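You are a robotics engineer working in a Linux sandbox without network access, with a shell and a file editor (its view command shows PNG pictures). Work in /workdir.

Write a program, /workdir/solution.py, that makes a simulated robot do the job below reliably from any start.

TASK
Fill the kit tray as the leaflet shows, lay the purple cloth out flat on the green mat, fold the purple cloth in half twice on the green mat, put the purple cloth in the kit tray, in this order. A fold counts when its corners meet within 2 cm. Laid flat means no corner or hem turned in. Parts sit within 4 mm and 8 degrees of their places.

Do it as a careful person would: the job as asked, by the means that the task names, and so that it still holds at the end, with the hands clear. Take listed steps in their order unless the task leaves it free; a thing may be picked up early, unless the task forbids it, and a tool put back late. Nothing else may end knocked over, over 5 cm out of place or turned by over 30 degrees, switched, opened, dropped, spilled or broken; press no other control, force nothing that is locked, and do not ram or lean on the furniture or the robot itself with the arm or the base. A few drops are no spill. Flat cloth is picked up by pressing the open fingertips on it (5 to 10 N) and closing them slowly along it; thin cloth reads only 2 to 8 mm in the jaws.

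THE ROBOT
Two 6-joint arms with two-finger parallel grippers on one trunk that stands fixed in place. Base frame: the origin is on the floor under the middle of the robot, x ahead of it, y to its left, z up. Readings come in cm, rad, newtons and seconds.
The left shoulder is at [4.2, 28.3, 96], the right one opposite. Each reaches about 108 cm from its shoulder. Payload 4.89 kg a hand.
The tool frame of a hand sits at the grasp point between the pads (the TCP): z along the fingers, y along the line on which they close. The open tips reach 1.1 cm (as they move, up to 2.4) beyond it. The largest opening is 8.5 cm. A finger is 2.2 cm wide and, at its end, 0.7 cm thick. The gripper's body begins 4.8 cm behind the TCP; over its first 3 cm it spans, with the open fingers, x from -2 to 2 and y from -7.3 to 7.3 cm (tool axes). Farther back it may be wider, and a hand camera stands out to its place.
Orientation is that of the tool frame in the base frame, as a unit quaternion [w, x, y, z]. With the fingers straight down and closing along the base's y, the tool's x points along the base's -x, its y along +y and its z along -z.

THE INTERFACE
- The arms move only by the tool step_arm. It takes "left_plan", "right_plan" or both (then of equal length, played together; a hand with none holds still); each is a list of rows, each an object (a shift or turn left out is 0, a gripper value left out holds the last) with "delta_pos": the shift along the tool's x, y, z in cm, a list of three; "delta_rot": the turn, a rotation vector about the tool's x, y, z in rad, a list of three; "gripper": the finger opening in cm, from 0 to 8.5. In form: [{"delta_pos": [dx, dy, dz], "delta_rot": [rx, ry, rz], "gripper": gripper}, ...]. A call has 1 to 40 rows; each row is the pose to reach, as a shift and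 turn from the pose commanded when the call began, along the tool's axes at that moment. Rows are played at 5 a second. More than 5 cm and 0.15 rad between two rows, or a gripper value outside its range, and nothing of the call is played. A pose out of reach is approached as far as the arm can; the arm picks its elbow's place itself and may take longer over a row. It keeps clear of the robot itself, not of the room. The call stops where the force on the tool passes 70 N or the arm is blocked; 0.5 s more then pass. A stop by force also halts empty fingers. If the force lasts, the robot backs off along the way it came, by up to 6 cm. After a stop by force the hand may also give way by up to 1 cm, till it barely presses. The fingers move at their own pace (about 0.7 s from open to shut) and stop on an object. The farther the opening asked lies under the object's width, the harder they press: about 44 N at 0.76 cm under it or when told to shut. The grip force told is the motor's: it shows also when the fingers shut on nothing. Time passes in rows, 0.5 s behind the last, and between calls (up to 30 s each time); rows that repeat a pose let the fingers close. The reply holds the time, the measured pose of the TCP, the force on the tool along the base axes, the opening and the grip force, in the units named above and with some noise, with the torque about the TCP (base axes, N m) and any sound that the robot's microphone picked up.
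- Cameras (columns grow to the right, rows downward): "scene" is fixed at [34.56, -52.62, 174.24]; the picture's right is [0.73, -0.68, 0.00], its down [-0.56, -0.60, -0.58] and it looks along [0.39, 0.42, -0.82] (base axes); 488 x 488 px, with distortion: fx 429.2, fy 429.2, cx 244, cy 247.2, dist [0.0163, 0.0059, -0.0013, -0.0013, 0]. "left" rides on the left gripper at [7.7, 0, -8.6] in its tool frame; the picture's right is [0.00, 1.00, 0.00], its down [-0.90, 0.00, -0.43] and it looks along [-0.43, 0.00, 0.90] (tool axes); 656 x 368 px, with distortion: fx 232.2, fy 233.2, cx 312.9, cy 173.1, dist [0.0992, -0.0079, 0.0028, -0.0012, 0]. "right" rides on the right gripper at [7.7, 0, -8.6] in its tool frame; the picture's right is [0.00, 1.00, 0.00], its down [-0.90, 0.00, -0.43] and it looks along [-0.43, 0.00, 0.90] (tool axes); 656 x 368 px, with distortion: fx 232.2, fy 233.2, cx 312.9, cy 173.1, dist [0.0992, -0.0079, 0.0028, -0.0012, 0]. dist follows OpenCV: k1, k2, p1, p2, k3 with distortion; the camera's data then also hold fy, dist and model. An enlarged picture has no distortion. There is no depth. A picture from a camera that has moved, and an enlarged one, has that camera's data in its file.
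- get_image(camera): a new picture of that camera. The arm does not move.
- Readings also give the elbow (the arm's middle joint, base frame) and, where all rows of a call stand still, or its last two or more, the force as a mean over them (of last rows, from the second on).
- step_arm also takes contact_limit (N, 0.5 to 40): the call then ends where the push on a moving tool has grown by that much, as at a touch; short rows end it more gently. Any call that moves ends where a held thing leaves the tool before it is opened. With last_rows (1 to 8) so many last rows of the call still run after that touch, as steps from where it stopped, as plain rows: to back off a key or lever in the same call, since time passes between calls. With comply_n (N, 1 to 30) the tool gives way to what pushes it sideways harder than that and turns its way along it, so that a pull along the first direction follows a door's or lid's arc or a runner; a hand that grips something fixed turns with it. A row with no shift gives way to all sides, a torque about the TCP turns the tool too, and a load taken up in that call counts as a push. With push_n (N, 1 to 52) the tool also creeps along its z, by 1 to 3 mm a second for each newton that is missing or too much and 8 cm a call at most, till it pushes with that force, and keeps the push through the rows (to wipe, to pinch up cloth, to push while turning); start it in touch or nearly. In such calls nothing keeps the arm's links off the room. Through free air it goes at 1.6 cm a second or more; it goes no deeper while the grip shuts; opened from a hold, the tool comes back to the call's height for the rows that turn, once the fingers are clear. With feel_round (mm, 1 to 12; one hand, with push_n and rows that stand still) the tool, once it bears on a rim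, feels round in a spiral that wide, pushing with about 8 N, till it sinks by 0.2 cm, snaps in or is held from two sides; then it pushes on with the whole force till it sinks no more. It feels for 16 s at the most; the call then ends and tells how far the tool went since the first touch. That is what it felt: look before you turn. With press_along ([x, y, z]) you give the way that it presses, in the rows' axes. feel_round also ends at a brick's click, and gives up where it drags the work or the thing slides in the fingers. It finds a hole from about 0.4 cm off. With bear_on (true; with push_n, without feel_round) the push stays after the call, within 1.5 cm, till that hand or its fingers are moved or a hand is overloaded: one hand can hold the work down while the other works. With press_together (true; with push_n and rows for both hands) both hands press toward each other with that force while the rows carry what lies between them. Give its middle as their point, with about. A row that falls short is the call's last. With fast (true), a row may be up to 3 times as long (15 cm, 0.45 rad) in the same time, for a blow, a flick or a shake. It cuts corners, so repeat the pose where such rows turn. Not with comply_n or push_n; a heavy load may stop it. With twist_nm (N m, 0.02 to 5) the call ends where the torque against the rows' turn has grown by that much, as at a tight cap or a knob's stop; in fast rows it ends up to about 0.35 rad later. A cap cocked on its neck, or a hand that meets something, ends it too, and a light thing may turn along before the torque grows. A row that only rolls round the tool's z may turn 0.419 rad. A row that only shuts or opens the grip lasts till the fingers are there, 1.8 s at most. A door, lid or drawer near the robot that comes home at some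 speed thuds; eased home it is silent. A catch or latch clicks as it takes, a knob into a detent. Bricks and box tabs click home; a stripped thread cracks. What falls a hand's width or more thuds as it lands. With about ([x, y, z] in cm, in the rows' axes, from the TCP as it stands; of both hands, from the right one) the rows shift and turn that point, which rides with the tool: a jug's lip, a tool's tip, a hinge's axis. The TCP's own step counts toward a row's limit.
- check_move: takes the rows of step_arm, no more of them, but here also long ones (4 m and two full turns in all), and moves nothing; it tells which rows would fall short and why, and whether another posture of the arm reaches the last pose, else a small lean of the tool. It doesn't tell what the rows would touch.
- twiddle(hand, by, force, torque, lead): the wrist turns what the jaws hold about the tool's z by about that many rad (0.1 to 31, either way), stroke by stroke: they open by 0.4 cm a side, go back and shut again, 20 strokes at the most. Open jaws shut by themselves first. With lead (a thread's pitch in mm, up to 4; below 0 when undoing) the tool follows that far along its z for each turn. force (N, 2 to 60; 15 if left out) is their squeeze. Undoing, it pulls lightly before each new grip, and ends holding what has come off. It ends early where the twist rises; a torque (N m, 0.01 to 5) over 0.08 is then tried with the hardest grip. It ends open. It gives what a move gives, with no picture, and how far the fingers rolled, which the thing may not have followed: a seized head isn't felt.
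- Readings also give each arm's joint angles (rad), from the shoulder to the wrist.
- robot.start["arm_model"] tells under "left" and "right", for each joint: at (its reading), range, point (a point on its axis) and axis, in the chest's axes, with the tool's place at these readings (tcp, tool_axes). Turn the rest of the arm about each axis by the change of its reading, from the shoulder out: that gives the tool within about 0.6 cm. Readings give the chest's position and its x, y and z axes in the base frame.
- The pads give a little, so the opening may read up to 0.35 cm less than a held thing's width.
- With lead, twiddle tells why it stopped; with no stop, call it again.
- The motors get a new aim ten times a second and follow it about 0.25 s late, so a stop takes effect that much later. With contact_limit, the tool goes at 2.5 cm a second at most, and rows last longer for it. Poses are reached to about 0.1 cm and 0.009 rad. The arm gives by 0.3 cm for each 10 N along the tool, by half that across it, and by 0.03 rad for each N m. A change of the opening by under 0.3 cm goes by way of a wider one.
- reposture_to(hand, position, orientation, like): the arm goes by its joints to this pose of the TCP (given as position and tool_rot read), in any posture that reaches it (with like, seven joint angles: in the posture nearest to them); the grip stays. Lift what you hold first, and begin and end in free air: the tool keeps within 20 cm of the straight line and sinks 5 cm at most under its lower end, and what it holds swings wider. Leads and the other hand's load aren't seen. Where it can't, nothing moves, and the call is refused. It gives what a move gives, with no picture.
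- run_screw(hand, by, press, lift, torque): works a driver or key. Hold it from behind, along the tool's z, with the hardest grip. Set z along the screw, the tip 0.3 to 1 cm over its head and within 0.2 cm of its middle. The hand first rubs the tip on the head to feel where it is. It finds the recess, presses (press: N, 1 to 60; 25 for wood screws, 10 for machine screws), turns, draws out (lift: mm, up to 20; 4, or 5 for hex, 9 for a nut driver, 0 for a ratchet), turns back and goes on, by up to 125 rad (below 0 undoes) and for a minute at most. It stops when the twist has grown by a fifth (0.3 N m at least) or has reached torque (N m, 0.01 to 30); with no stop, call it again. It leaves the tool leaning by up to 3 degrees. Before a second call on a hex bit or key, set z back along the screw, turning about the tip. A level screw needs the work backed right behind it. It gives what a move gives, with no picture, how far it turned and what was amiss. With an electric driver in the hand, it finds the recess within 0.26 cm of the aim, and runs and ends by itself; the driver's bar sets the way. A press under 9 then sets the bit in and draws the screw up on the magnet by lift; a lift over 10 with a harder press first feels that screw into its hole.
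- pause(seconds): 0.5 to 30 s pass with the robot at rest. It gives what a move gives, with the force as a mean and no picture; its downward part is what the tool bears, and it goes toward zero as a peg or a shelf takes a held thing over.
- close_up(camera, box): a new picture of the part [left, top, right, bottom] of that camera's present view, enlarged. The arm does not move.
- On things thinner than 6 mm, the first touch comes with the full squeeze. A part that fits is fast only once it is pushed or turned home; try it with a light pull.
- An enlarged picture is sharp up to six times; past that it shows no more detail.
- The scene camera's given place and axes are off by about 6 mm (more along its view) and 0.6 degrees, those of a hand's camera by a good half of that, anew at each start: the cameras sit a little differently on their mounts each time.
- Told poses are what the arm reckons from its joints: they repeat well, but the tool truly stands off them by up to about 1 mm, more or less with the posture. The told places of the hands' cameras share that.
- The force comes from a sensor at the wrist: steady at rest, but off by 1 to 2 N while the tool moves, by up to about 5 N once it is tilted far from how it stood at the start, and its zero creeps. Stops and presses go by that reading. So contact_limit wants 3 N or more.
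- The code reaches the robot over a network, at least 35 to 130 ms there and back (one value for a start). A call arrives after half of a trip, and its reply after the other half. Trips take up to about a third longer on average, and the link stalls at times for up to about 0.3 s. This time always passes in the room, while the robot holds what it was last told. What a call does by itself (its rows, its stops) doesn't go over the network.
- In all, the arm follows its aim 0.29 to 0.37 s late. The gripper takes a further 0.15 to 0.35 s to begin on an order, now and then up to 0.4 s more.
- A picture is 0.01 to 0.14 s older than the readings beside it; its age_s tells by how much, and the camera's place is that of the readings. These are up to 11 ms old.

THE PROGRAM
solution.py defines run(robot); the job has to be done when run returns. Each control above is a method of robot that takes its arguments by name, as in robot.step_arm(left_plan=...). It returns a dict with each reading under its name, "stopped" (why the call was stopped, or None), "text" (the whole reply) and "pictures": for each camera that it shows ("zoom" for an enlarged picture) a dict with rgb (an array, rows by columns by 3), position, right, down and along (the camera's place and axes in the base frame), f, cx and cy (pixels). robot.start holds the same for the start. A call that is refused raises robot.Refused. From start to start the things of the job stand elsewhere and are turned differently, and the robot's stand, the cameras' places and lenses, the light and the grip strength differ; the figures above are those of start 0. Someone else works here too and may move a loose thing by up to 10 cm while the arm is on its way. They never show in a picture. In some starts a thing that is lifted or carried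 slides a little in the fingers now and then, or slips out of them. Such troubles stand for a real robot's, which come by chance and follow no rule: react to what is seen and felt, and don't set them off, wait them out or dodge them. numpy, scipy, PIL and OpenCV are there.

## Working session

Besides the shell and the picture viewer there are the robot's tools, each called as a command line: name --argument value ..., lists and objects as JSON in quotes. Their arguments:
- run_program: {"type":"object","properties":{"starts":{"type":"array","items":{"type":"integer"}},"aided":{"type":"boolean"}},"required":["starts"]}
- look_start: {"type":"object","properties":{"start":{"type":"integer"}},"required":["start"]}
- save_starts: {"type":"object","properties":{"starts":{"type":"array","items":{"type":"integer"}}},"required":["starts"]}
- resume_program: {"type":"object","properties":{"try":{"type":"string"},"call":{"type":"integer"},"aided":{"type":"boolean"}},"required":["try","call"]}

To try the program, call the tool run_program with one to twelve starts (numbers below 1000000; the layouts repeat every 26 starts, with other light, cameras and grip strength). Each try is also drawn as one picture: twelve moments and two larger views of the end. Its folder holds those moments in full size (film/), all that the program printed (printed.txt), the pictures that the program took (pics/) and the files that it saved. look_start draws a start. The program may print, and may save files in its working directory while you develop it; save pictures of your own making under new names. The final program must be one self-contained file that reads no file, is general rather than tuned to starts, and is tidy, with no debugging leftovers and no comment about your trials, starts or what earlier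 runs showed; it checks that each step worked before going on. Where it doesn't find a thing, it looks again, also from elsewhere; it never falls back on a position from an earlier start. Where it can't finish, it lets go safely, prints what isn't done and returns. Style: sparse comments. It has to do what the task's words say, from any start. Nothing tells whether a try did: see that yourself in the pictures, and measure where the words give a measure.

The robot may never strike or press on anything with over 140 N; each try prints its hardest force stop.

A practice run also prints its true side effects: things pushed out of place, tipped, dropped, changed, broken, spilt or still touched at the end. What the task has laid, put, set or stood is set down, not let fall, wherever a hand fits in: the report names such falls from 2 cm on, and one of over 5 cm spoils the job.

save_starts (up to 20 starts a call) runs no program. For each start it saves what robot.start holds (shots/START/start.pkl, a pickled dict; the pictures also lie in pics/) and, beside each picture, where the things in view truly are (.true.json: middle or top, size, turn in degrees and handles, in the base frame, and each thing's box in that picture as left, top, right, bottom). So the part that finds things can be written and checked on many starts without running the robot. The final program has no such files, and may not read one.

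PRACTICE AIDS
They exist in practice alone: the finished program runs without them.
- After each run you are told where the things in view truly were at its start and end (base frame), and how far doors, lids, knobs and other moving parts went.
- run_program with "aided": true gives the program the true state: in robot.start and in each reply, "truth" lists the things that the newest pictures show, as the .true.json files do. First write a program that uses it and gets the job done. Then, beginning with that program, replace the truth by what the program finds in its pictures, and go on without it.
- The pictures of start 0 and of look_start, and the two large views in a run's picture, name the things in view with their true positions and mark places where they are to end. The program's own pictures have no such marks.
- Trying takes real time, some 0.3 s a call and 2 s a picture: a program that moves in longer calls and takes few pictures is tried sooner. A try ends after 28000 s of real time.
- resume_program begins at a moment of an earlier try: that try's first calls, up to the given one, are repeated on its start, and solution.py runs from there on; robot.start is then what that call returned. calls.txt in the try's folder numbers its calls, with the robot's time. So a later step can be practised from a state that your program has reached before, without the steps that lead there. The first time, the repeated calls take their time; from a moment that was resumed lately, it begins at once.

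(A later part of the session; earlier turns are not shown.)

```bash
cd /workdir/src; cat cloth_see.py cloth_act.py
```

```text
def purple_mask(rgb):
    r, g, b = np.moveaxis(smooth(rgb) + 4, -1, 0)
    mask = cv2.morphologyEx(((b > 1.19 * g) & (r > g) & (b - g > 8)).astype(np.uint8), cv2.MORPH_OPEN, np.ones((3, 3), np.uint8))
    return cv2.morphologyEx(mask, cv2.MORPH_CLOSE, np.ones((3, 3), np.uint8))


class Outline:
    """The cloth's outline on the table, counter-clockwise, with its salient points."""

    def __init__(self, points):
        if cv2.contourArea(points.astype(np.float32), oriented=True) < 0:
            points = points[::-1]
        run = np.concatenate([[0], np.cumsum(np.linalg.norm(np.diff(points, axis=0, append=points[:1]), axis=1))])
        even = np.arange(0, run[-1], 0.1)
        self.points = np.column_stack([np.interp(even, run[:-1], points[:, k], period=run[-1]) for k in (0, 1)])
        contour = self.points.astype(np.float32)
        moments = cv2.moments(contour)
        self.area = moments["m00"]
        self.centre = np.array([moments["m10"], moments["m01"]]) / self.area
        self.tips = self.find_tips()

    def find_tips(self):
        def sides(span):
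            back, ahead = np.roll(self.points, span, 0) - self.points, np.roll(self.points, -span, 0) - self.points
            return np.arctan2(ahead[:, 1], ahead[:, 0]), np.arctan2(back[:, 1], back[:, 0])

        def opening(span):
            ahead, back = sides(span)
            return (back - ahead) % (2 * np.pi)

        wide, close = opening(40), opening(12)
        sharp = 0.6 * wide + 0.4 * close
        tips = []
        for i in np.flatnonzero((sharp == minimum_filter1d(sharp, 71, mode="wrap")) & (sharp < 2.65)):
            tips.append(SimpleNamespace(index=i, point=self.points[i], angle=wide[i], close=close[i], inward=heading(sides(40)[0][i] + wide[i] / 2)[:2]))
        return tips

    def between(self, first, second):
        """How far the outline from one tip to the next lies outside their chord, point by point."""
        part = np.roll(self.points, -first.index, 0)[:(second.index - first.index) % len(self.points)]
        along = unit(second.point - first.point)
        return (part - first.point) @ np.array([along[1], -along[0]])

    def straight_run(self, tip, way):
        """A place shortly before the end of the straight side that leaves a tip, or None if it is short."""
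        order = (tip.index + way * np.arange(min(320, len(self.points) // 2))) % len(self.points)
        part, count = self.points[order], 30
        for count in range(30, len(part), 5):
            along = unit(part[count] - part[10])
            if np.abs((part[10:count] - part[10]) @ np.array([along[1], -along[0]])).max() > 0.8:
                break
        if count < 160:
            return None
        along = way * unit(part[count - 25] - part[count - 60])
        return SimpleNamespace(index=order[count - 35], point=part[count - 35], inward=np.array([-along[1], along[0]]))

    def inside(self, point):
        return cv2.pointPolygonTest(self.points.astype(np.float32), (float(point[0]), float(point[1])), True)

    def quad(self):
        """Corners of the four straight sides that fit best, and the outline's largest step off them."""
        corners = cv2.boxPoints(cv2.minAreaRect(self.points.astype(np.float32))).astype(float)
        if cv2.contourArea(corners.astype(np.float32), oriented=True) < 0:
            corners = corners[::-1]
        for _ in range(3):
            along = np.array([unit(v) for v in np.roll(corners, -1, 0) - corners])
            off = np.abs(np.einsum("nkj,kj->nk", self.points[:, None] - corners, along[:, ::-1] * [1, -1]))
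            lines = []
            for k in range(4):
                near = self.points[off.argmin(1) == k]
                if len(near) < 20:
                    return corners, np.inf
                lines.append(cv2.fitLine(near.astype(np.float32), cv2.DIST_HUBER, 0.2, 0.01, 0.01).ravel().astype(float))
            for k in range(4):
                a, b = lines[k - 1], lines[k]
                steps = np.linalg.lstsq(np.column_stack([a[:2], -b[:2]]), b[2:] - a[2:], rcond=None)[0]
                corners[k] = a[2:] + steps[0] * a[:2]
        return corners, off.min(1).max()


def cloth_outline(camera, level):
    mask = purple_mask(camera.rgb)
    contours = cv2.findContours(mask, cv2.RETR_EXTERNAL, cv2.CHAIN_APPROX_NONE)[0]
    if not contours:
        return None
    pixels = max(contours, key=cv2.contourArea)[:, 0].astype(float)
    if len(pixels) < 60:
        return None
    outline = Outline(camera.on_level(gaussian_filter1d(pixels, 1.2, axis=0, mode="wrap"), level)[:, :2])
    outline.whole = bool(np.all(pixels > 1) and np.all(pixels < np.array(mask.shape[::-1]) - 2))
    return outline if outline.area > 30 else None


SIDE = 29.5
REST = {"left": np.array([56.0, 42.0, 104.0]), "right": np.array([56.0, -38.0, 104.0])}
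OUTWARD = {"left": 1.0, "right": -1.0}


def tip_offset(rot):
    """From the TCP to where the shut fingertips meet a level surface."""
    return rot @ np.array([-0.9 * np.tanh(rot[2, 0] / 0.12), -0.5 * np.tanh(rot[2, 1] / 0.12), TIP])


def tip_goal(tip, rot, grip=None):
    return tip - tip_offset(rot), rot, grip


def angle_of(vector):
    return np.arctan2(vector[1], vector[0])


def bell(excess, width):
    return np.exp(-(max(excess, 0) / width) ** 2)


class Slipped(Exception):
    pass


class ClothHands:
    """Looking at the cloth, pinching it up, carrying it and letting it go."""

    def __init__(self, body, mat, edge):
        self.body, self.mat, self.level, self.edge = body, mat[:2], mat[2], edge
        self.where = self.mat
        self.random = np.random.default_rng(0)

    def tip(self, hand):
        return self.body.p(hand) + tip_offset(self.body.r(hand))

    def yaw(self, hand):
        return pose_angles(self.body.r(hand))[0]

    def carried(self, hand, tip, yaw):
        reach = self.body.reach[hand]
        rot = reach.leaning(tip, yaw, ahead=TIP, spare=1.0)
        return tip_goal(tip, down_pose(yaw, 0.95, reach.bearing(tip)) if rot is None else rot)

    def clearance(self, goals):
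        return gap(*[self.body.reach[hand].spheres(*goals[hand][:2]) for hand in HANDS])

    def withdraw(self):
        body = self.body
        low = [hand for hand in HANDS if self.tip(hand)[2] < self.level + 13]
        if low:
            body.move({hand: [self.carried(hand, at(self.tip(hand) - 4 * body.r(hand)[:, 2], self.level + 14), self.yaw(hand))[:1] + (None, None)] for hand in low}, speed=24)
        body.go("right", REST["right"], down_pose(), speed=24)

    def look(self, name="look"):
        body = self.body
        self.withdraw()
        for _ in range(3):
            spot = np.array([self.mat[0] - 8, np.clip(self.where[1], 10, 45), self.level + 44])
            body.go("left", spot, body.reach["left"].leaning(spot, 0.0, 0.0, least=0.08), 8.5, speed=24)
            camera = body.picture("left")
            outline = cloth_outline(camera, self.level + 0.1)
            if outline is None:
                self.where = self.mat + [0, self.random.uniform(-10, 35)]
                continue
            self.where = outline.centre
            if abs(np.clip(self.where[1], 10, 45) - spot[1]) < 14:
                break
        if outline is None:
            return None
        camera = body.picture("left", box_around(camera, np.column_stack([outline.points, np.full(len(outline.points), self.level)]), 14))
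        outline = cloth_outline(camera, self.level + 0.1) or outline
        t = truth(body, 'purple cloth')  #DBG
        self.truth = t  #DBG
        self.picture = camera, outline, np.array([self.mat[0] - 2, outline.centre[1]])  #DBG
        say(body, name, t['own_corners'], t['lies_open'], t['top_z'], 'area', round(outline.area), 'off', round(outline.quad()[1], 2), hands=[])  #DBG
        return outline

    def note(self, name, marks=()):  #DBG
        save(name, draw_outline(*self.picture, marks=marks, own=self.truth['own_corners'], half=25))  #DBG

    def pinch_poses(self, hand, point, ridge, offs=(0, 15, -15, 30, -30, 45, -45, 60, -60), splays=(0.0,)):
        """(cost, orientation) of the ways to pinch up a ridge that runs along a heading."""
        reach, tip, found = self.body.reach[hand], at(point, self.level), []
        for off in np.radians(offs):
            for yaw in (wrap(ridge + off), wrap(ridge + off + np.pi)):
                if abs(yaw) > 2.3:
                    continue
                ahead = yaw if np.cos(yaw - reach.bearing(tip)) > 0 else yaw + np.pi
                for splay in splays:
                    rot = reach.leaning(tip + 5 * UP, yaw, ahead + np.pi * (splay < 0), least=abs(splay), most=0.8, ahead=TIP, spare=1.0)
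                    if rot is not None and reach.allows(tip - tip_offset(rot), rot):
                        found.append((abs(off) + 1.5 * np.arccos(-rot[2, 2]), rot))
        return found

    def press(self, hands, force):
        body = self.body
        for hand in hands:
            free = body.force(hand)
            for _ in range(4):
                body.step(**{hand + "_plan": [{}] * 3}, push_n=force)
                if (free - body.force(hand)) @ body.r(hand)[:, 2] > 0.55 * force:
                    break

    def come_down(self, grips, opening, height=0.6):
        """Bring the fingertips over their points; False if the way is barred."""
        goals = {hand: [tip_goal(at(point, self.level + z), rot, opening) for z in (10, 4)] for hand, (point, rot) in grips.items()}
        for hand in grips:
            if np.linalg.norm(self.tip(hand)[:2] - grips[hand][0]) < 4 and self.tip(hand)[2] < self.level + 10:
                goals[hand][0] = goals[hand][1]
        return not (self.body.move(goals, speed=24)
                    or self.body.move({hand: [tip_goal(at(point, self.level + height), rot)] for hand, (point, rot) in grips.items()}, speed=12))

    def pinch(self, grips, opening=4.0):
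        """Pinch the cloth up at (point, orientation) for each hand; gives the hands that hold it."""
        body = self.body
        if not self.come_down(grips, opening):
            say(body, 'barred')  #DBG
            return []
        self.press(grips, 6)
        rows = [{"gripper": float(width), "delta_pos": [0.03 * (i % 2), 0, 0]} for i, width in enumerate(np.linspace(opening, 0, 13)[1:])]
        if body.step(**{hand + "_plan": rows + [{}] * 3 for hand in grips}, push_n=6):
            body.step(**{hand + "_plan": [{"gripper": 0.0}] for hand in grips})
        body.move({hand: [(body.p(hand) + 2 * UP, None, 0.0)] for hand in grips}, speed=6)
        say(body, 'pinched', [np.round(np.degrees([pose_angles(r)[0], np.arccos(-r[2, 2])])).tolist() for _, r in grips.values()], hands=grips)  #DBG
        return self.holding(grips)

    def holding(self, hands=HANDS):
        return [hand for hand in hands if 0.08 < self.body.opening(hand) < 2.0]

    def pinch_firmly(self, grips, inwards, opening=4.0):
        """Pinch, and where a hand stays empty try again a little farther in."""
        held = self.pinch(grips, opening)
        for deeper in (0.6, 1.5):
            if len(held) < len(grips) and not self.body.state["stopped"]:
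                held += self.pinch({hand: (point + deeper * inwards[hand], rot) for hand, (point, rot) in grips.items() if hand not in held}, opening)
        return held

    def carry(self, goals, **options):
        stopped = self.body.move(goals, **options)
        if stopped:  #DBG
            say(self.body, 'carry')  #DBG
        if len(self.holding(goals)) < len(goals) or (stopped and "contact_limit" not in options):
            raise Slipped

    def let_go(self, hands, opening=4.5):
        body = self.body
        if hands:
            body.step(**{hand + "_plan": [{"gripper": opening}] for hand in hands})
            body.move({hand: [(body.p(hand) - 5 * body.r(hand)[:, 2], None, None)] for hand in hands}, speed=12)

    def draw_out(self, hand):
        """Hang the cloth from one hand and draw it out along the table."""
        side, x, lane = OUTWARD[hand], self.mat[0] - 3, self.mat[1] - (0 if hand == "left" else -6)
        yaw = np.clip(self.yaw(hand), -1.0, 1.0)
        start = self.tip(hand)
        path = [self.carried(hand, at(start, max(start[2], self.level + 20)), self.yaw(hand))]
        path += [self.carried(hand, np.array([x, lane + side * y, self.level + z]), yaw) for y, z in ((-14, 44), (-15, 40), (-5, 32), (12, 12), (27, 1.5))]
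        self.carry({hand: path}, speed=20)
        self.let_go([hand])
        self.where = np.array([x, lane + side * 10])

    def set_down(self):
        """After a mishap, put whatever still hangs from the hands back on the table."""
        body, held = self.body, self.holding()
        say(body, 'set down', held)  #DBG
        if len(held) == 2:
            middle = (self.tip("left") + self.tip("right")) / 2
            body.move({hand: [(body.p(hand) + at(self.mat - [5, 0], z) - middle, None, None) for z in (max(middle[2], self.level + 5), self.level + 3)] for hand in held}, speed=15)
            return self.let_go(held)
        for hand in set(HANDS) - set(held):
            body.move({hand: [(body.p(hand) + 6 * UP, None, 4.5), (REST[hand], down_pose(), None)]}, speed=24)
        for hand in held:
            try:
                self.draw_out(hand)
            except Slipped:
                body.go(hand, *self.carried(hand, at(self.mat - [5, 0], self.level + 3), 0.0))
                self.let_go([hand])


class Spreader(ClothHands):
    """Opens the cloth out: whatever trails when it is drawn over the table is one of its corners."""

    def __init__(self, *arguments):
        super().__init__(*arguments)
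        self.trail, self.released, self.failed = None, [], []
        self.wide, self.inset = 8.0, 6.0

    def corner_chance(self, tip, outline):
        shape = bell(tip.angle - 1.70, 0.3) * bell(tip.close - 2.0, 0.4) * bell(1.4 - tip.angle, 0.4)
        if self.trail is None:
            return 0.6 * shape
        depths = outline.points @ self.trail
        trailing = np.clip((-tip.inward @ self.trail - 0.4) / 0.25, 0, 1) * np.clip(((tip.point @ self.trail - depths.min()) / np.ptp(depths) - 0.4) / 0.2, 0, 1)
        return 0.55 * shape + 0.45 * trailing

    def doubt(self, point):
        return 0.6 * sum(np.linalg.norm(point - failed) < 4 for failed in self.failed)

    def usable_tips(self, outline):
        tips = [tip for tip in outline.tips if tip.point[0] > self.edge + 1.0 and (tip.point + 2.8 * tip.inward)[0] > self.edge + 2.5]
        for tip in tips:
            tip.chance, tip.grip = self.corner_chance(tip, outline), tip.point + 2.8 * tip.inward
        return tips

    def pairs(self, outline):
        """(worth, first, second) for the places, in counter-clockwise order, that may share a hem."""
        tips, found = self.usable_tips(outline), []
        couples = [(first, second) for first in tips for second in tips if first is not second]
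        for tip in tips:
            for way in (1, -1):
                end = outline.straight_run(tip, way) if tip.chance > 0.4 else None
                if end is not None and end.point[0] > self.edge + 3:
                    end.chance, end.grip = 0.0, end.point + 2.0 * end.inward
                    couples.append((tip, end)[::way])
        for first, second in couples:
            length, off = np.linalg.norm(second.point - first.point), outline.between(first, second)
            if length < 12 or off.max() > 4:
                continue
            straight, share = bell(np.abs(off).max() - 0.5, 1.2), min(length / SIDE, 1.0)
            worth = first.chance * second.chance * (1.7 * (1 - straight) + 3.0 * straight * bell(abs(length - SIDE + 0.2) - 1.2, 1.5))
            worth += max(first.chance, second.chance) * (0.4 + 0.9 * straight * share) + 0.4 * share
            worth -= 0.25 * max(length - SIDE - 2, 0) + 0.12 * off.max() + self.doubt(first.grip) + self.doubt(second.grip)
            if len(self.released) == 2 and all(min(np.linalg.norm(tip.grip - point) for point in self.released) < 7 for tip in (first, second)):
                worth -= 1.2
            found.append((worth + self.random.normal(0, 0.05), first, second))
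        return sorted(found, key=lambda pair: -pair[0])

    def plan_pair(self, first, second):
        """The cheapest way to take two places with the two hands, or None."""
        best = None
        for tips, way in (((second, first), 1), ((first, second), -1)):
            swing = wrap(np.pi / 2 - angle_of(tips[0].grip - tips[1].grip))
            if abs(swing) > 1.9:
                continue
            options = []
            for hand, tip in zip(HANDS, tips):
                poses = self.pinch_poses(hand, tip.grip, angle_of(tip.inward), splays=(0.0, 0.4, -0.4, 0.7))
                poses = [(cost + 0.5 * max(abs(pose_angles(rot)[0] + swing) - 0.8, 0), rot) for cost, rot in poses]
                options.append(sorted(poses, key=lambda pose: pose[0])[:14])
            half = np.linalg.norm(tips[0].grip - tips[1].grip) / 2
            for cost, rots in sorted(((a[0] + b[0], (a[1], b[1])) for a in options[0] for b in options[1]), key=lambda both: both[0]):
                grips = {hand: (tip.grip, rot) for hand, tip, rot in zip(HANDS, tips, rots)}
                yaws = np.clip([pose_angles(rot)[0] + swing for rot in rots], -2.0, 2.0)
                hanging = {hand: goals[0] for hand, goals in self.pair_path([(at(self.mat - [10, 0], self.level + 30), np.pi / 2, half, yaws)]).items()}
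                if self.clearance({hand: tip_goal(at(point, self.level), rot) for hand, (point, rot) in grips.items()}) > 1.5 and self.clearance(hanging) > 0.5:
                    cost += 0.4 * abs(swing) + 0.3 * (way < 0)
                    if best is None or cost < best.cost:
                        square = [wrap(-OUTWARD[hand] * np.pi * (2 + way) / 4 - angle_of(tip.inward) - swing) for hand, tip in zip(HANDS, tips)]
                        best = SimpleNamespace(cost=cost, grips=grips, way=way, yaws=yaws, square_yaws=np.clip(yaws + np.clip(square, -1.2, 1.2), -2.0, 2.0),
                                               inwards={hand: tip.inward for hand, tip in zip(HANDS, tips)})
                    break
        return best

    def pair_path(self, stations):
        """Both hands' goals for stations of (middle, heading to the left hand, half span, yaws)."""
        return {hand: [self.carried(hand, middle + OUTWARD[hand] * half * heading(angle), yaws[k]) for middle, angle, half, yaws in stations] for k, hand in enumerate(HANDS)}

    def pair_now(self):
        left, right = self.tip("left"), self.tip("right")
        return (left + right) / 2, np.pi / 2 + wrap(angle_of(left - right) - np.pi / 2), np.linalg.norm(left - right) / 2, np.array([self.yaw(hand) for hand in HANDS])

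    def shake_out(self, outline):
        choices = []
        for tip in self.usable_tips(outline):
            worth = 3 * tip.chance + np.linalg.norm(tip.point - outline.centre) / 10 - 2 * self.doubt(tip.grip) + self.random.normal(0, 0.1)
            for hand in HANDS:
                choices += [(0.4 * cost + 0.2 * abs(pose_angles(rot)[0]) + 0.5 * (hand == "right") - worth, hand, tip, rot)
                            for cost, rot in self.pinch_poses(hand, tip.grip, angle_of(tip.inward))]
        if not choices:
            choices = [(cost, hand, SimpleNamespace(grip=outline.centre, inward=np.array([-1.0, 0.0])), rot) for hand in HANDS for cost, rot in self.pinch_poses(hand, outline.centre, 0.0)]
        _, hand, tip, rot = min(choices, key=lambda choice: choice[0])
        self.note('one', [tip.grip])  #DBG
        if hand == "right":
            self.body.go("left", REST["left"], down_pose(), speed=24)
        if not self.pinch_firmly({hand: (tip.grip, rot)}, {hand: tip.inward}):
            self.failed.append(tip.grip)
            return self.let_go([hand])
        self.draw_out(hand)
        self.trail, self.released, self.failed = np.array([0.0, -OUTWARD[hand]]), [], []

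    def spread(self, plan):
        """Lift the cloth by two places, draw it taut between them and pull it over the table."""
        body = self.body
        held = self.pinch_firmly(plan.grips, plan.inwards)
        if len(held) < 2:
            self.failed += [point for hand, (point, _) in plan.grips.items() if hand not in held]
            return self.let_go(HANDS)
        middle, angle, half, yaws = self.pair_now()
        half -= 0.3
        low, hang = middle + 5 * UP, at(self.mat - [10, 0], self.level + 32)
        goals = self.pair_path([(low + t * (hang - low), angle + t * (np.pi / 2 - angle), half, yaws + t * (plan.yaws - yaws)) for t in (0.33, 0.67, 1.0)])
        self.carry({hand: [(body.p(hand) + 5 * UP, None, None)] + goals[hand] for hand in HANDS}, speed=18)
        self.carry({hand: [(body.p(hand) + OUTWARD[hand] * (20 - half) * heading(np.pi / 2), None, None)] for hand in HANDS}, speed=2.5, contact_limit=4)
        half = self.pair_now()[2] - 0.4
        whole = 22.5 < 2 * half < 27
        yaws = plan.square_yaws if whole else plan.yaws
        say(body, 'taut', round(half * 2, 1), truth(body, 'purple cloth')['own_corners'], hands=[])  #DBG

        def draw(path):
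            self.carry(self.pair_path([(np.array([x, self.mat[1], self.level + z]), np.pi / 2, half, yaws) for x, z in path]), speed=15)

        edge = self.edge
        if plan.way > 0:
            end = edge + 17 if whole else next((x for x in np.arange(edge + 34, edge + 17, -1) if self.both_reach(x, half, yaws)), edge + 17)
            draw([(edge - 4.5, 31), (edge - 4.5, 20), (edge + 4.5, 9), (edge + 12.5, 4), (end, 3)])
        else:
            far = next((x for x in np.arange(edge + 34, edge + 22, -1) if self.both_reach(x, half, yaws, 30, 0.95)), edge + 22)
            if whole:
                draw([(far, 31), (far - 1, 28), (far - 7, 24.5), (edge + 5, 3)])
            else:
                draw([(far - 6, 40), (far, 36), (far - 3, 29), (far - 9, 24.5), (far - 19, 15), (edge - 5, 4), (edge, 7), (edge + 8, 3)])
        say(body, 'laid', plan.way, whole)  #DBG
        self.trail, self.released, self.failed = np.array([-plan.way, 0.0]), [self.tip(hand)[:2] for hand in HANDS], []
        self.let_go(HANDS, 5.0)
        self.where = self.mat

    def both_reach(self, x, half, yaws, height=3, most=0.65):
        return all(self.body.reach[hand].leaning(np.array([x, self.mat[1] + OUTWARD[hand] * half, self.level + height]), yaw, most=most, ahead=TIP, spare=1.0) is not None
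                   for hand, yaw in zip(HANDS, yaws))

    def slide(self, start, ahead, end, new_ahead):
        """Pull the cloth along the table under the pressed tips of one open hand, turning a heading into another."""
        body, options = self.body, []
        for hand in HANDS:
            for turned in (0, np.pi):
                yaws, reach = wrap(ahead + turned) + np.array([0, wrap(new_ahead - ahead)]), body.reach[hand]
                back = np.pi * (np.cos(yaws[1] - reach.bearing(end)) < 0)
                for lean in np.arange(0, 0.9, 0.03):
                    rots = [down_pose(yaw, lean, yaw + back) for yaw in yaws]
                    if all(reach.allows(at(point, self.level + z) - tip_offset(rot), rot, 1.0) for point, rot in zip((start, end), rots) for z in (0, 4)):
                        options.append((lean + 0.1 * abs(yaws[1]) + 0.05 * (hand == "right"), hand, rots))
                        break
        if not options:
            return
        _, hand, rots = min(options, key=lambda option: option[0])
        if hand == "right":
            body.go("left", REST["left"], down_pose(), speed=24)
        if self.come_down({hand: (start, rots[0])}, self.wide, 0.3):
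            self.press([hand], 8)
            body.go(hand, body.p(hand) + at(end - start, 0) + tip_offset(rots[0]) - tip_offset(rots[1]), rots[1], speed=5, push_n=8)
            say(body, 'slid', hands=[hand])  #DBG
            body.go(hand, body.p(hand) - 4 * body.r(hand)[:, 2], speed=10)
        self.released = [point + end - start for point in self.released]
        self.where = self.mat

    def centre_on_mat(self, first, second):
        """Slide the cloth by the hem between two corners, given counter-clockwise, to its place on the mat."""
        outward = angle_of(second - first) - np.pi / 2
        square, start = outward - wrap(outward, np.pi / 2), (first + second) / 2 - self.inset * heading(outward)[:2]
        self.note('slide', [start])  #DBG
        self.slide(start, outward, self.mat - [0.5, 0] + (SIDE / 2 - self.inset) * heading(square)[:2], square)

    def pull_in(self, outline):
        """If the cloth hangs over the table's edge and its far side is no use, slide it on."""
        if outline.points[:, 0].min() > self.edge + 0.7:
            return False
        corners = [outline.points[np.argmax(outline.points @ [1, side])] for side in (-1, 1)]
        width, depth = np.linalg.norm(corners[0] - corners[1]), np.mean(corners, 0)[0] - self.edge
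        square = abs(width - SIDE) < 1.5 and outline.area > 0.93 * width * min(depth, SIDE) and outline.quad()[1] < 2.5
        if width < 16 or depth > 31 or not (square or self.trail is None or self.trail[0] < 0):
            return False
        self.centre_on_mat(*corners)
        return True

    def is_flat(self, outline):
        corners, off = outline.quad()
        sides = np.linalg.norm(corners - np.roll(corners, 1, 0), axis=1)
        return off < 0.8 and outline.area > 0.955 * SIDE ** 2 and np.abs(sides - SIDE).max() < 1.2 and all(outline.inside(corner) > -1.0 for corner in corners)

    def lay_flat(self, rounds=8):
        """Gives the outline of the cloth lying flat on the mat, or None."""
        best, stale, slides = 0.0, 0, 0
        for _ in range(rounds):
            outline = self.look()
            if outline is None:
                return None
            if self.is_flat(outline):
                corners = outline.quad()[0]
                if np.abs(corners - self.mat).max() < 17.5:
                    self.note('flat')  #DBG
                    return outline
                k = np.argmax([(corners[k - 1] + corners[k]) @ (self.mat - outline.centre) for k in range(4)])
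                self.centre_on_mat(corners[k - 1], corners[k])
                continue
            if slides < 2 and self.pull_in(outline):
                slides += 1
                continue
            best, stale, slides = max(best, outline.area), 0 if outline.area > best + 25 else stale + 1, 0
            choice = None
            if stale < 4 and (self.trail is not None or outline.area > 0.45 * SIDE ** 2):
                for worth, first, second in self.pairs(outline)[:6]:
                    plan = self.plan_pair(first, second) if choice is None or worth > choice[0] else None
                    log('   pair', round(worth, 2), np.round([first.chance, second.chance], 2), np.round(first.point), np.round(second.point), plan and round(plan.cost, 2))  #DBG
                    if plan is not None and worth - 0.25 * plan.cost > (0.2 if choice is None else choice[0]):
                        choice = worth - 0.25 * plan.cost, plan
            try:
                if choice is None:
                    best, stale = 0.0, 0
                    self.shake_out(outline)
                else:
                    self.note('two' + '-+'[choice[1].way > 0], [point for point, _ in choice[1].grips.values()])  #DBG
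                    self.spread(choice[1])
            except Slipped:
                self.set_down()
                self.trail, self.released, self.failed = None, [], []
        self.look()  #DBG
        self.note('end')  #DBG
        return None
```

```bash
cd /workdir/src; cat t_explore.py t_unfold.py ../tmp/t11.py ../tmp/load.py ../tmp/t7.py ../tmp/mm.py ../tmp/sheet.py; cat old/exp4lib.py old/exp5.py old/exp6.py
```

```text
def run(robot):
    import json
    prepare(robot)
    b = Body(robot)
    mat = np.array(truth(b, 'green mat')['top'])
    things = {t['name'] + ('_top' if 'top' in t else ''): t for t in robot.start['truth']}
    json.dump(things, open('things.json', 'w'))
    high = {'left': np.array([66., 22, 120]), 'right': np.array([66., -28, 120])}
    b.move({h: [(high[h], down_pose(0, 0.1), 8.5)] for h in HANDS}, speed=24)
    for h in HANDS: b.picture(h)
    for h in HANDS:
        o = 'left' if h == 'right' else 'right'
        b.go(o, REST[o], down_pose(), speed=24)
        s = OUTWARD[h]
        for dx, dy, z, yaw, lean in ((-12, 2, 36, 0, 0.1), (-8, 0, 24, 1.4, 0), (-8, 0, 24, -1.4, 0), (-4, 0, 20, 0, 0.55), (-16, 0, 18, -0.4, -0.3), (-6, 0, 26, -2.3, 0.2)):
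            p = mat + [dx, s * dy, z]
            b.go(h, p, down_pose(yaw * s, lean), speed=24)
            say(b, 'view', hands=[h])
            b.picture(h)
        b.go(h, REST[h], down_pose(), speed=24)
    for name, t in things.items():
        if name in ('purple cloth', 'green mat_top', 'kit tray_top'): continue
        c = np.array(t['centre']); r = b.reach['right']
        z = 30 if 'tray' in name else 20
        yaw = r.bearing(c)
        p = at(c - 3 * heading(yaw), 74 + z)
        b.go('right', p, r.leaning(p, yaw), speed=24)
        say(b, name, hands=['right'])
        cam = b.picture('right')
        size = np.array(t['size']) / 2
        pts = c + np.array([[x, y, zz] for x in (-1, 1) for y in (-1, 1) for zz in (-1, 1)]) * size @ turn(np.radians(t['yaw']) * UP).T
        b.picture('right', box_around(cam, pts, 8))

def run(robot):
    prepare(robot)
    b = Body(robot)
    mat = np.array(truth(b, 'green mat')['top'])
    w = Spreader(b, mat + [0, 2, 0], mat[0] - 20.5)
    w.random = np.random.default_rng(int(robot.start['pictures']['scene']['rgb'].sum()))
    w.where = np.array(truth(b, 'purple cloth')['centre'])[:2]
    o = w.lay_flat()
    print('flat' if o else 'not flat', b.state['time_s'])
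import sys,pickle,time; sys.path.insert(0,'/workdir/tmp')
from load import *
g=load_src('base','dbg','see','find','cloth_see','cloth_act'); globals().update(g)
np.set_printoptions(precision=2,suppress=True,linewidth=170)
FIX=pickle.load(open('tmp/fix.pkl','rb'))
for d in sorted(glob.glob('runs/030*')):
    T=json.load(open(d+'/things.json')); m=np.array(T['green mat_top']['top'])
    p=pic(sorted(glob.glob(d+'/pics/*.png'))[4]); gains=white_balance(p['rgb'])
    c=Camera(p,gains).fixed(FIX[d]['right']); M=Map([m[0]-20.5,m[1]-80],[m[0]+40,m[1]+20]); M2=Map([m[0]-20.5,m[1]-80],[m[0]+40,m[1]+20],0.25)
    print(d,gains)
    zs=sorted(glob.glob(d+'/pics/*zoom.png')); names=[n for n in T if n not in ('purple cloth','green mat_top','kit tray_top')]
    for n,f in zip(names,zs):
        z=Camera(pic(f),gains).fixed(FIX[d]['right']); t=T[n]; tc=np.array(t['centre'])[:2]; ty=np.radians(t['yaw']); t0=time.time()
        if 'tray' in n:
            a=M.rectangle(c,TRAY_SIZE,74.1,is_white); b=fit_tray([z],a); tray=e=facing(z,b,divider_line,lambda s:-s[...,2],0.25)
            print('  tray',round(a.score,2),a.foot[:2]-tc,b.foot[:2]-tc,round(b.support,2),np.degrees(wrap(e.yaw-ty)).round(1))
        elif 'block' in n:
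            a=M.rectangle(c,BLOCK_SIZE,74,is_dark); b=fit_place([z],a,box_edges(BLOCK_SIZE),brighter_out,spans=(1.5,0.6,0.2)); e=fit_block([z],facing(z,b,block_edges(outer=False),brighter_out,0.12))
            print('  block',round(a.score,2),a.foot[:2]-tc,e.foot[:2]-tc,round(e.support,2),np.degrees(wrap(e.yaw-ty)).round(1))
        else:
            k=n.split()[0]; a=M2.part(c,k,74,[tray(box_corners(TRAY_SIZE+[1,1,0]))])
            a2=M2.part(z,k,74,[tray(box_corners(TRAY_SIZE+[1,1,0]))]); b=fit_part([z],a2,k)
            print('  ',k,a and (round(a.score,1),a.foot[:2]-tc),round(a2.score,1),a2.foot[:2]-tc,b.foot[:2]-tc,round(b.support,2))
import json,cv2,numpy as np,glob,os
def load_src(*names):
    g={}
    os.chdir('/workdir/tmp')
    exec(compile(''.join(open('/workdir/src/'+n+'.py').read() for n in names),'<src>','exec'),g)
    os.chdir('/workdir')
    return g
def pic(path):
    d=json.load(open(path[:-4]+'.json')); d['rgb']=cv2.imread(path)[:,:,::-1].copy(); return d
def grid(ims,cols,w,out='/workdir/tmp/a.png',g=0.8):
    ims=[cv2.resize(i,(w,int(i.shape[0]*w/i.shape[1])),interpolation=cv2.INTER_AREA) for i in ims]
    h=max(i.shape[0] for i in ims)
    ims=[np.pad(i,((0,h-i.shape[0]),(0,0),(0,0))) for i in ims]
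    while len(ims)%cols: ims.append(np.zeros_like(ims[0]))
    a=np.vstack([np.hstack(ims[i:i+cols]) for i in range(0,len(ims),cols)])
    cv2.imwrite(out,(255*(a[:,:,::-1]/255.)**g).astype(np.uint8))
import sys,pickle,time; sys.path.insert(0,'/workdir/tmp')
from load import *
g=load_src('base','dbg','see','cloth_see','cloth_act'); globals().update(g)
np.set_printoptions(precision=3,suppress=True,linewidth=170)
FIX={}
for d in sorted(glob.glob('runs/030*')):
    T=json.load(open(d+'/things.json')); m=np.array(T['green mat_top']['top'])
    fs=sorted(glob.glob(d+'/pics/*.png'))[3:17]
    views=[(f.split('_')[-1][:-4],Camera(pic(f))) for f in fs]
    t=time.time()
    place,fixes=calibrate(views,Place(m+[0.7,-0.6,0.5],0.02))
    print(d,place.foot-m+[0,0,.2],round(place.yaw,4),round(place.error,3),place.count,round(time.time()-t,1)); print('  ',fixes['left'],fixes['right'])
    for sub in ([0,1,3,4,5,6,9,10,11,12],[2,4,6,7,8,10,12,13]):
        p2,f2=calibrate([views[i] for i in sub],Place(m+[0.7,-0.6,0.5],0.02)); print('    sub',p2.foot-place.foot,f2['left']-fixes['left'],f2['right']-fixes['right'])
    FIX[d]=fixes
pickle.dump(FIX,open('tmp/fix.pkl','wb'))
import sys,cv2,numpy as np,glob,os
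# usage: mm.py out cols cellw file...
out,cols,w=sys.argv[1],int(sys.argv[2]),int(sys.argv[3])
ims=[]
for f in sys.argv[4:]:
    im=cv2.imread(f)
    if im is None: continue
    g=float(os.environ.get('G',0.75))
    im=(255*(im/255.)**g).astype(np.uint8)
    im=cv2.resize(im,(w,int(im.shape[0]*w/im.shape[1])),interpolation=cv2.INTER_AREA)
    cv2.putText(im,os.path.basename(f)[:-4],(3,14),0,0.5,(0,255,255),1)
    ims.append(im)
rows=[]
for i in range(0,len(ims),cols):
    r=ims[i:i+cols]; h=max(x.shape[0] for x in r)
    r=[np.pad(x,((0,h-x.shape[0]),(0,0),(0,0))) for x in r]
    while len(r)<cols: r.append(np.zeros((h,w,3),np.uint8))
    rows.append(np.hstack(r))
cv2.imwrite(out,np.vstack(rows))
import sys,glob,cv2,numpy as np,os
# sheet.py runprefix width [first last] : one row per try of v*.png
pre,w=sys.argv[1],int(sys.argv[2]); pat=sys.argv[3] if len(sys.argv)>3 else 'v*'
rows=[]
ds=[d for p in pre.split(',') for d in sorted(glob.glob('/workdir/runs/'+p+'*' if not p[-1].isdigit() or '_' not in p else '/workdir/runs/'+p))]
for d in ds:
    r=[]
    for f in sorted(set(sum([glob.glob(d+'/'+q+'.png') for q in pat.split(',')],[]))):
        im=cv2.imread(f); im=(255*(im/255.)**0.75).astype(np.uint8)
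        im=cv2.resize(im,(w,int(w*im.shape[0]/im.shape[1])),interpolation=cv2.INTER_AREA)
        im=np.pad(im,((0,max(0,w-im.shape[0])),(0,0),(0,0)))[:w]
        cv2.putText(im,d.split('start')[1]+' '+os.path.basename(f)[1:-4],(2,12),0,0.42,(0,255,255),1); r.append(im)
    rows.append(r)
n=int(os.environ.get('COLS',0))
if n:
    a=sum(rows,[]); rows=[a[i:i+n] for i in range(0,len(a),n)]
n=max(len(r) for r in rows)
cv2.imwrite('/workdir/tmp/a.png',np.vstack([np.hstack(r+[np.zeros((w,w,3),np.uint8)]*(n-len(r))) for r in rows]))

def shot(b, name, half=24):
    t = truth(b, 'purple cloth')
    c = zoom_at(b, 'scene', np.array(t['centre']), half)
    save(name, c.rgb)
    t = truth(b, 'purple cloth')
    log('   ', name, t['own_corners'], t['lies_open'], t['top_z'])

def ridge_rot(w, hand, tip, along, least, yaw=None):
    reach = w.body.reach[hand]
    for l in np.arange(least, 0.9, 0.03):
        rot = down_pose(along if yaw is None else yaw, l, along)
        if reach.allows(tip - TIP * rot[:, 2], rot, 1.0):
            return rot
    log('no reach', hand, tip)
    return rot

def press(b, hands, force):
    for h in hands:
        free = b.force(h)
        for _ in range(3):
            b.step(**{h + "_plan": [{}] * 3}, push_n=force)
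            if (free - b.force(h)) @ b.r(h)[:, 2] > 0.55 * force:
                break

def pinch2(w, spec, opening, steps, push=6, quick=True):
    body = w.body
    goal = lambda hand, z: tip_goal(at(spec[hand][0], w.level + z), ridge_rot(w, hand, at(spec[hand][0], w.level + max(z, 4)), *spec[hand][1:]), opening)
    body.move({hand: [goal(hand, 12), goal(hand, 4), goal(hand, 2), goal(hand, 0.6)] for hand in spec}, speed=24)
    say(body, 'over', hands=spec)
    if body.state['stopped']: shot(body, 'stuck'); raise SystemExit
    press(body, spec, push)
    say(body, 'pressed', hands=spec)
    widths = np.linspace(opening, 0, steps + 1)[1:]
    rows = [{"gripper": float(width), "delta_pos": [0.03 * (i % 2) * quick, 0, 0]} for i, width in enumerate(widths)]
    body.step(**{hand + "_plan": rows + [{}] * 3 for hand in spec}, push_n=push)
    say(body, 'shut', hands=spec)
    body.move({hand: [(body.p(hand) + 2 * UP, None, 0.0)] for hand in spec}, speed=6)
    say(body, 'pinched', hands=spec)

def follow(w, spec, shifts, speed):
    tips = lambda hand, s: at(spec[hand][0], w.level) + s
    return w.body.move({hand: [tip_goal(tips(hand, s), ridge_rot(w, hand, tips(hand, s), *spec[hand][1:])) for s in shifts] for hand in spec}, speed=speed)

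def lay(w, spec, shift, way, drag=8, height=1.5, sweep=0):
    b = w.body
    end = at(shift, 0) + 6 * way
    follow(w, spec, [18 * UP], 12)
    axis = unit(at(spec['left'][0] - spec['right'][0], 0))
    p0 = {h: b.p(h) for h in spec}
    b.move({h: [(b.p(h) + OUTWARD[h] * 3 * axis, None, None)] for h in spec}, speed=1.5, contact_limit=3)
    for h in spec:
        spec[h] = (spec[h][0] + (b.p(h) - p0[h] - 0.25 * OUTWARD[h] * axis)[:2],) + spec[h][1:]
    say(b, 'up', hands=spec); shot(b, 'up')
    follow(w, spec, [end + s * way + z * UP for s, z in ((-15 - drag, 18), (-12 - drag, 13), (-6 - drag, 7), (-5, 3), (0, height))], 10)
    say(b, 'laid', hands=spec); shot(b, 'laid')
    if b.state['stopped']: raise SystemExit
    b.step(**{hand + "_plan": [{"gripper": 4.0}] for hand in spec})
    b.move({hand: [(b.p(hand) + sweep * way, None, None), (b.p(hand) + sweep * way + 6 * UP, None, None)] for hand in spec}, speed=8)

def mids_of(o):
    q = o.quad()[0]
    return (q + np.roll(q, 1, 0)) / 2

def run(robot):
    prepare(robot)
    v = variant()
    b = Body(robot)
    mat = np.array(truth(b, 'green mat')['top'])
    w = ClothWork(b, mat)
    half = w.pair_now()[2] - 0.4
    path = ((-25, 31), (-25, 20), (-16, 9), (-8, 4), (-3.5, 3))
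    b.move(w.pair_path([(np.array([w.mat[0] + x, w.mat[1], w.level + z]), np.pi / 2, half, np.array([0.8, -0.8])) for x, z in path]), speed=15)
    say(b, 'laid')
    b.step(**{h + "_plan": [{"gripper": 5.0}] for h in HANDS})
    b.move({h: [(b.p(h) - 5 * b.r(h)[:, 2], None, None)] for h in HANDS}, speed=10)
    o = w.look(); w.note('part'); shot(b, 'part')
    tips = sorted(sorted(o.tips, key=lambda t: -t.point[0])[:2], key=lambda t: -t.point[1])
    starts = {h: at(t.point + 4.2 * t.inward, w.level + 0.2) for h, t in zip(HANDS, tips)}
    span = np.linalg.norm(starts['left'] - starts['right'])
    log('span', span)
    ends = {h: at(w.mat + [10.0, OUTWARD[h] * (span / 2 + 0.2)], w.level + 0.2) for h in HANDS}
    rots = {h: b.reach[h].leaning(ends[h] + 4 * UP, b.reach[h].bearing(ends[h]), ahead=TIP, spare=1.0) for h in HANDS}
    b.move({h: [tip_goal(starts[h] + 10 * UP, rots[h], 2.5), tip_goal(starts[h] + 0.4 * UP, rots[h])] for h in HANDS}, speed=20)
    press(b, HANDS, 8)
    say(b, 'pressed')
    b.move({h: [(b.p(h) + ends[h] - starts[h], None, None)] for h in HANDS}, speed=5, push_n=8)
    say(b, 'dragged')
    b.move({h: [(b.p(h) + 4 * UP, None, None)] for h in HANDS}, speed=10)
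    o = w.look(); w.note('flat'); shot(b, 'end')
    mids = mids_of(o)
    L, R = mids[mids[:, 1].argmax()], mids[mids[:, 1].argmin()]
    a = angle_of(L - R); d = heading(a)[:2]
    spec = {'left': (L - 2.2 * d, a - np.pi, 0.0), 'right': (R + 2.2 * d, a, 0.0)}
    pinch2(w, spec, 4.0, 12)
    lay(w, spec, np.array([77, 15]) - (L + R) / 2, heading(a + np.pi / 2))
    o = w.look(); w.note('fold1'); shot(b, 'fold1')
    mids = mids_of(o)
    F, N = mids[mids[:, 0].argmax()], mids[mids[:, 0].argmin()]
    a = angle_of(F - N); d = heading(a)[:2]
    spec = {'left': (F - 2.0 * d, a, 0.0), 'right': (N + 2.0 * d, a, 0.7)}
    pinch2(w, spec, 4.0, 12)
    lay(w, spec, np.array([77, 8]) - (F + N) / 2, heading(a - np.pi / 2), drag=5)
    o = w.look(); w.note('fold2'); shot(b, 'fold2')

def run(robot):
    prepare(robot)
    v = variant()
    b = Body(robot)
    mat = np.array([86.5, 16.5, 74.2])
    w = ClothWork(b, mat)
    spec = {h: (w.tip(h)[:2], w.yaw(h), l) for h, l in zip(HANDS, (0.0, 0.7))}
    d = unit(spec['left'][0] - spec['right'][0])
    spec['left'] = (spec['left'][0] - 0.2 * d,) + spec['left'][1:]
    way = heading(angle_of(d) - np.pi / 2)
    end = at(np.array([77, 2.5]) - (spec['left'][0] + spec['right'][0]) / 2, 0)
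    follow(w, spec, [end + s * way + z * UP for s, z in ((-24, 18), (-23, 14.8), (-14, 11.8), (-9, 8), (-4, 3), (0, 1.2))], 10)
    say(b, 'laid'); shot(b, 'laid', 16)
    b.step(**{hand + "_plan": [{"gripper": 4.0}] for hand in spec})
    b.move({h: [(b.p(h) - 6 * b.r(h)[:, 2], None, None), (b.p(h) - 6 * b.r(h)[:, 2] + [-12 * (h == 'right'), -12 * (h == 'right'), 3], None, None)] for h in HANDS})
    say(b, 'off')
    o = w.look(); w.note('fold2'); shot(b, 'fold2', 16)
    q = o.quad()[0]; mids = mids_of(o)
    S = mids[mids[:, 1].argmin()]; inward = unit(q.mean(0) - S)
    inset = [1.2, 2.0, 1.2, 3.0][v]
    spec = {'right': (S + inset * inward, wrap(angle_of(inward) - np.pi / 2), 0.0)}
    b.go('left', REST['left'], down_pose())
    pinch2(w, spec, [4.0, 5.0, 5.0, 6.0][v], 12)
    follow(w, spec, [20 * UP], 12)
    say(b, 'up', hands=spec); shot(b, 'up', 16)
    spec = {'right': (np.array([81.5, -14.5 - 7.3]), 0.0, 0.0)}
    way = heading(-np.pi / 2)
    follow(w, spec, [s * way + z * UP for s, z in ((-22, 20), (-16, 15.5), (-10, 11), (-4, 4.5), (0, 1.2))], 10)
    say(b, 'laid', hands=spec); shot(b, 'laid', 16)
    b.step(right_plan=[{"gripper": 3.0}])
    b.go('right', b.p('right') + 10 * UP)
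    b.go('right', REST['right'])
    shot(b, 'end', 16)
```

View /workdir/start0/pics/000_scene.png

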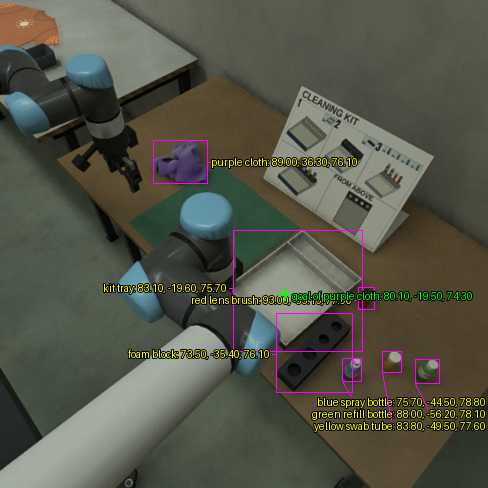

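```bash
cd /workdir; python3 - <<'E'
import json,glob
import numpy as np
t=json.load(open(glob.glob('shots/0/pics/*scene.true.json')[0]))
print(json.dumps(t)[:3000])
for s in range(26):
    T={}
    for f in glob.glob(f'shots/{s}/pics/*.true.json'):
        t=json.load(open(f))
        t=t if isinstance(t,list) else t.get('things',t)
        for x in t:
            T[x['name']+('_top' if 'top' in x else '')]=x
    o=[]
    for k in ('green mat_top','kit tray','foam block','blue spray bottle','green refill bottle','yellow swab tube','red lens brush'):
        if k in T:
            c=T[k].get('centre',T[k].get('top'))
            o.append(f"{k.split()[0][:5]}({c[0]:.0f},{c[1]:.0f}"+(f",{T[k]['yaw']:.0f}°" if k in('kit tray','foam block') else '')+')')
        else: o.append(k+'?')
    print(s,*o)
E
```

```text
{"time_s": 0.0, "things": [{"name": "kit tray", "centre": [83.1, -19.6, 75.7], "size": [21.6, 28.0, 3.4], "yaw": -91.0, "tilt": 0, "foot_top_z": [74.0, 77.4], "box": [233, 230, 362, 351]}, {"name": "foam block", "centre": [73.5, -35.4, 76.1], "size": [20.7, 5.4, 4.2], "yaw": 2.0, "tilt": 0, "foot_top_z": [74.0, 78.2], "box": [276, 313, 352, 392]}, {"name": "blue spray bottle", "centre": [75.7, -44.5, 78.8], "size": [3.0, 3.0, 9.7], "yaw": -178.0, "tilt": 0, "foot_top_z": [74.0, 83.7], "box": [342, 358, 361, 381]}, {"name": "green refill bottle", "centre": [88.0, -56.2, 78.1], "size": [3.0, 3.0, 8.3], "yaw": -105.0, "tilt": 0, "foot_top_z": [74.0, 82.3], "box": [415, 359, 439, 383]}, {"name": "yellow swab tube", "centre": [83.8, -49.5, 77.6], "size": [2.6, 2.6, 7.2], "yaw": -94.0, "tilt": 0, "foot_top_z": [74.0, 81.2], "box": [382, 351, 401, 372]}, {"name": "red lens brush", "centre": [93.0, -35.1, 77.9], "size": [2.4, 2.4, 7.9], "yaw": -154.0, "tilt": 0, "foot_top_z":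 [74.0, 81.9], "box": [358, 287, 374, 309]}, {"name": "purple cloth", "centre": [89.0, 36.3, 76.1], "corners": [[90.6, 26.1, 75.6], [98.9, 41.9, 75.5], [82.6, 42.8, 75.8], [83.1, 32.3, 75.7]], "top_z": 80.2, "own_corners": [[81.7, 40.1, 74.2], [86.6, 35.3, 74.1], [83.1, 32.3, 75.7], [95.0, 47.4, 74.1]], "lies_open": 0.24, "box": [153, 140, 207, 183]}, {"name": "green mat", "top": [81.5, 11.5, 74.2], "size": [36.0, 36.0], "yaw": -90.0}, {"name": "kit tray", "top": [80.1, -19.5, 74.3], "size": [20.8, 21.2], "yaw": -91.0}]}
0 green(82,12) kit(83,-20,-91°) foam(74,-35,2°) blue(76,-44) green(88,-56) yello(84,-50) red(93,-35)
1 green(82,-4) kit(84,-23,103°) foam(76,-54,-15°) blue(70,-44) green(102,-51) yello(84,-68) red(85,-74)
2 green(82,12) kit(83,-11,114°) foam(89,-40,-180°) blue(65,-47) green(85,-47) yello(73,-39) red(72,-51)
3 green(82,2) kit(78,-20,-176°) foam(84,-51,-13°) blue(83,-62) green(66,-39) yello(65,-50) red(66,-54)
4 green(82,6) kit(80,-15,177°) foam(77,-38,173°) blue(95,-39) green(81,-47) yello(90,-48) red(78,-62)
5 green(82,12) kit(81,-8,110°) foam(86,-38,3°) blue(92,-46) green(78,-29) yello(81,-50) red(73,-41)
6 green(82,2) kit(82,-23,176°) foam(88,-43,3°) blue(79,-61) green(70,-62) yello(96,-51) red(70,-43)
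7 green(82,12) kit(85,-15,99°) foam(85,-51,-173°) blue(85,-42) green(99,-46) yello(69,-37) red(74,-34)
8 green(86,-4) kit(92,-25,104°) foam(88,-46,8°) blue(71,-57) green(86,-57) yello(92,-56) red(80,-66)
9 green(86,-4) kit(86,-27,146°) foam(108,-56,-23°) blue(86,-73) green(88,-66) yello(88,-50) red(80,-66)
10 green(82,12) kit(81,-16,-90°) foam(95,-38,-14°) blue(66,-41) green(84,-49) yello(75,-43) red(97,-50)
11 green(82,6) kit(83,-16,-127°) foam(89,-40,12°) blue(80,-61) green(91,-60) yello(86,-54) red(65,-39)
12 green(86,12) kit(91,-17,76°) foam(70,-37,95°) blue(78,-42) green(88,-40) yello(98,-40) red(86,-49)
13 green(82,6) kit(87,-13,0°) foam(79,-53,-108°) blue(67,-36) green(66,-47) yello(79,-36) red(86,-38)
14 green(82,-4) kit(78,-26,-177°) foam(94,-49,177°) blue(74,-53) green(82,-59) yello(74,-58) red(104,-62)
15 green(82,12) kit(85,-10,139°) foam(77,-54,10°) blue(74,-44) green(69,-34) yello(91,-39) red(98,-52)
16 green(82,12) kit(78,-12,-173°) foam(98,-27,-101°) blue(80,-44) green(85,-54) yello(88,-36) red(71,-44)
17 green(82,6) kit(85,-20,75°) foam(78,-42,-1°) blue(72,-49) green(98,-41) yello(79,-49) red(92,-46)
18 green(82,12) kit(81,-12,-115°) foam(79,-39,2°) blue(83,-46) green(65,-38) yello(99,-46) red(68,-51)
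19 green(82,2) kit(84,-26,173°) foam(82,-46,2°) blue(83,-61) green(72,-64) yello(108,-46) red(90,-55)
20 green(82,2) kit(89,-22,-67°) foam(71,-51,91°) blue(85,-49) green(93,-64) yello(88,-55) red(90,-46)
21 green(82,16) kit(81,-5,93°) foam(88,-26,-15°) blue(66,-38) green(94,-42) yello(70,-49) red(88,-45)
22 green(82,6) kit(85,-16,-107°) foam(92,-42,-31°) blue(68,-35) green(80,-58) yello(77,-48) red(96,-57)
23 green(82,16) kit(86,-3,150°) foam(78,-29,-171°) blue(69,-48) green(83,-53) yello(101,-42) red(95,-34)
24 green(86,16) kit(84,-14,-90°) foam(93,-31,175°) blue(89,-38) green(70,-31) yello(85,-49) red(101,-44)
25 green(86,12) kit(85,-17,177°) foam(88,-37,0°) blue(74,-44) green(92,-45) yello(74,-35) red(79,-50)
```

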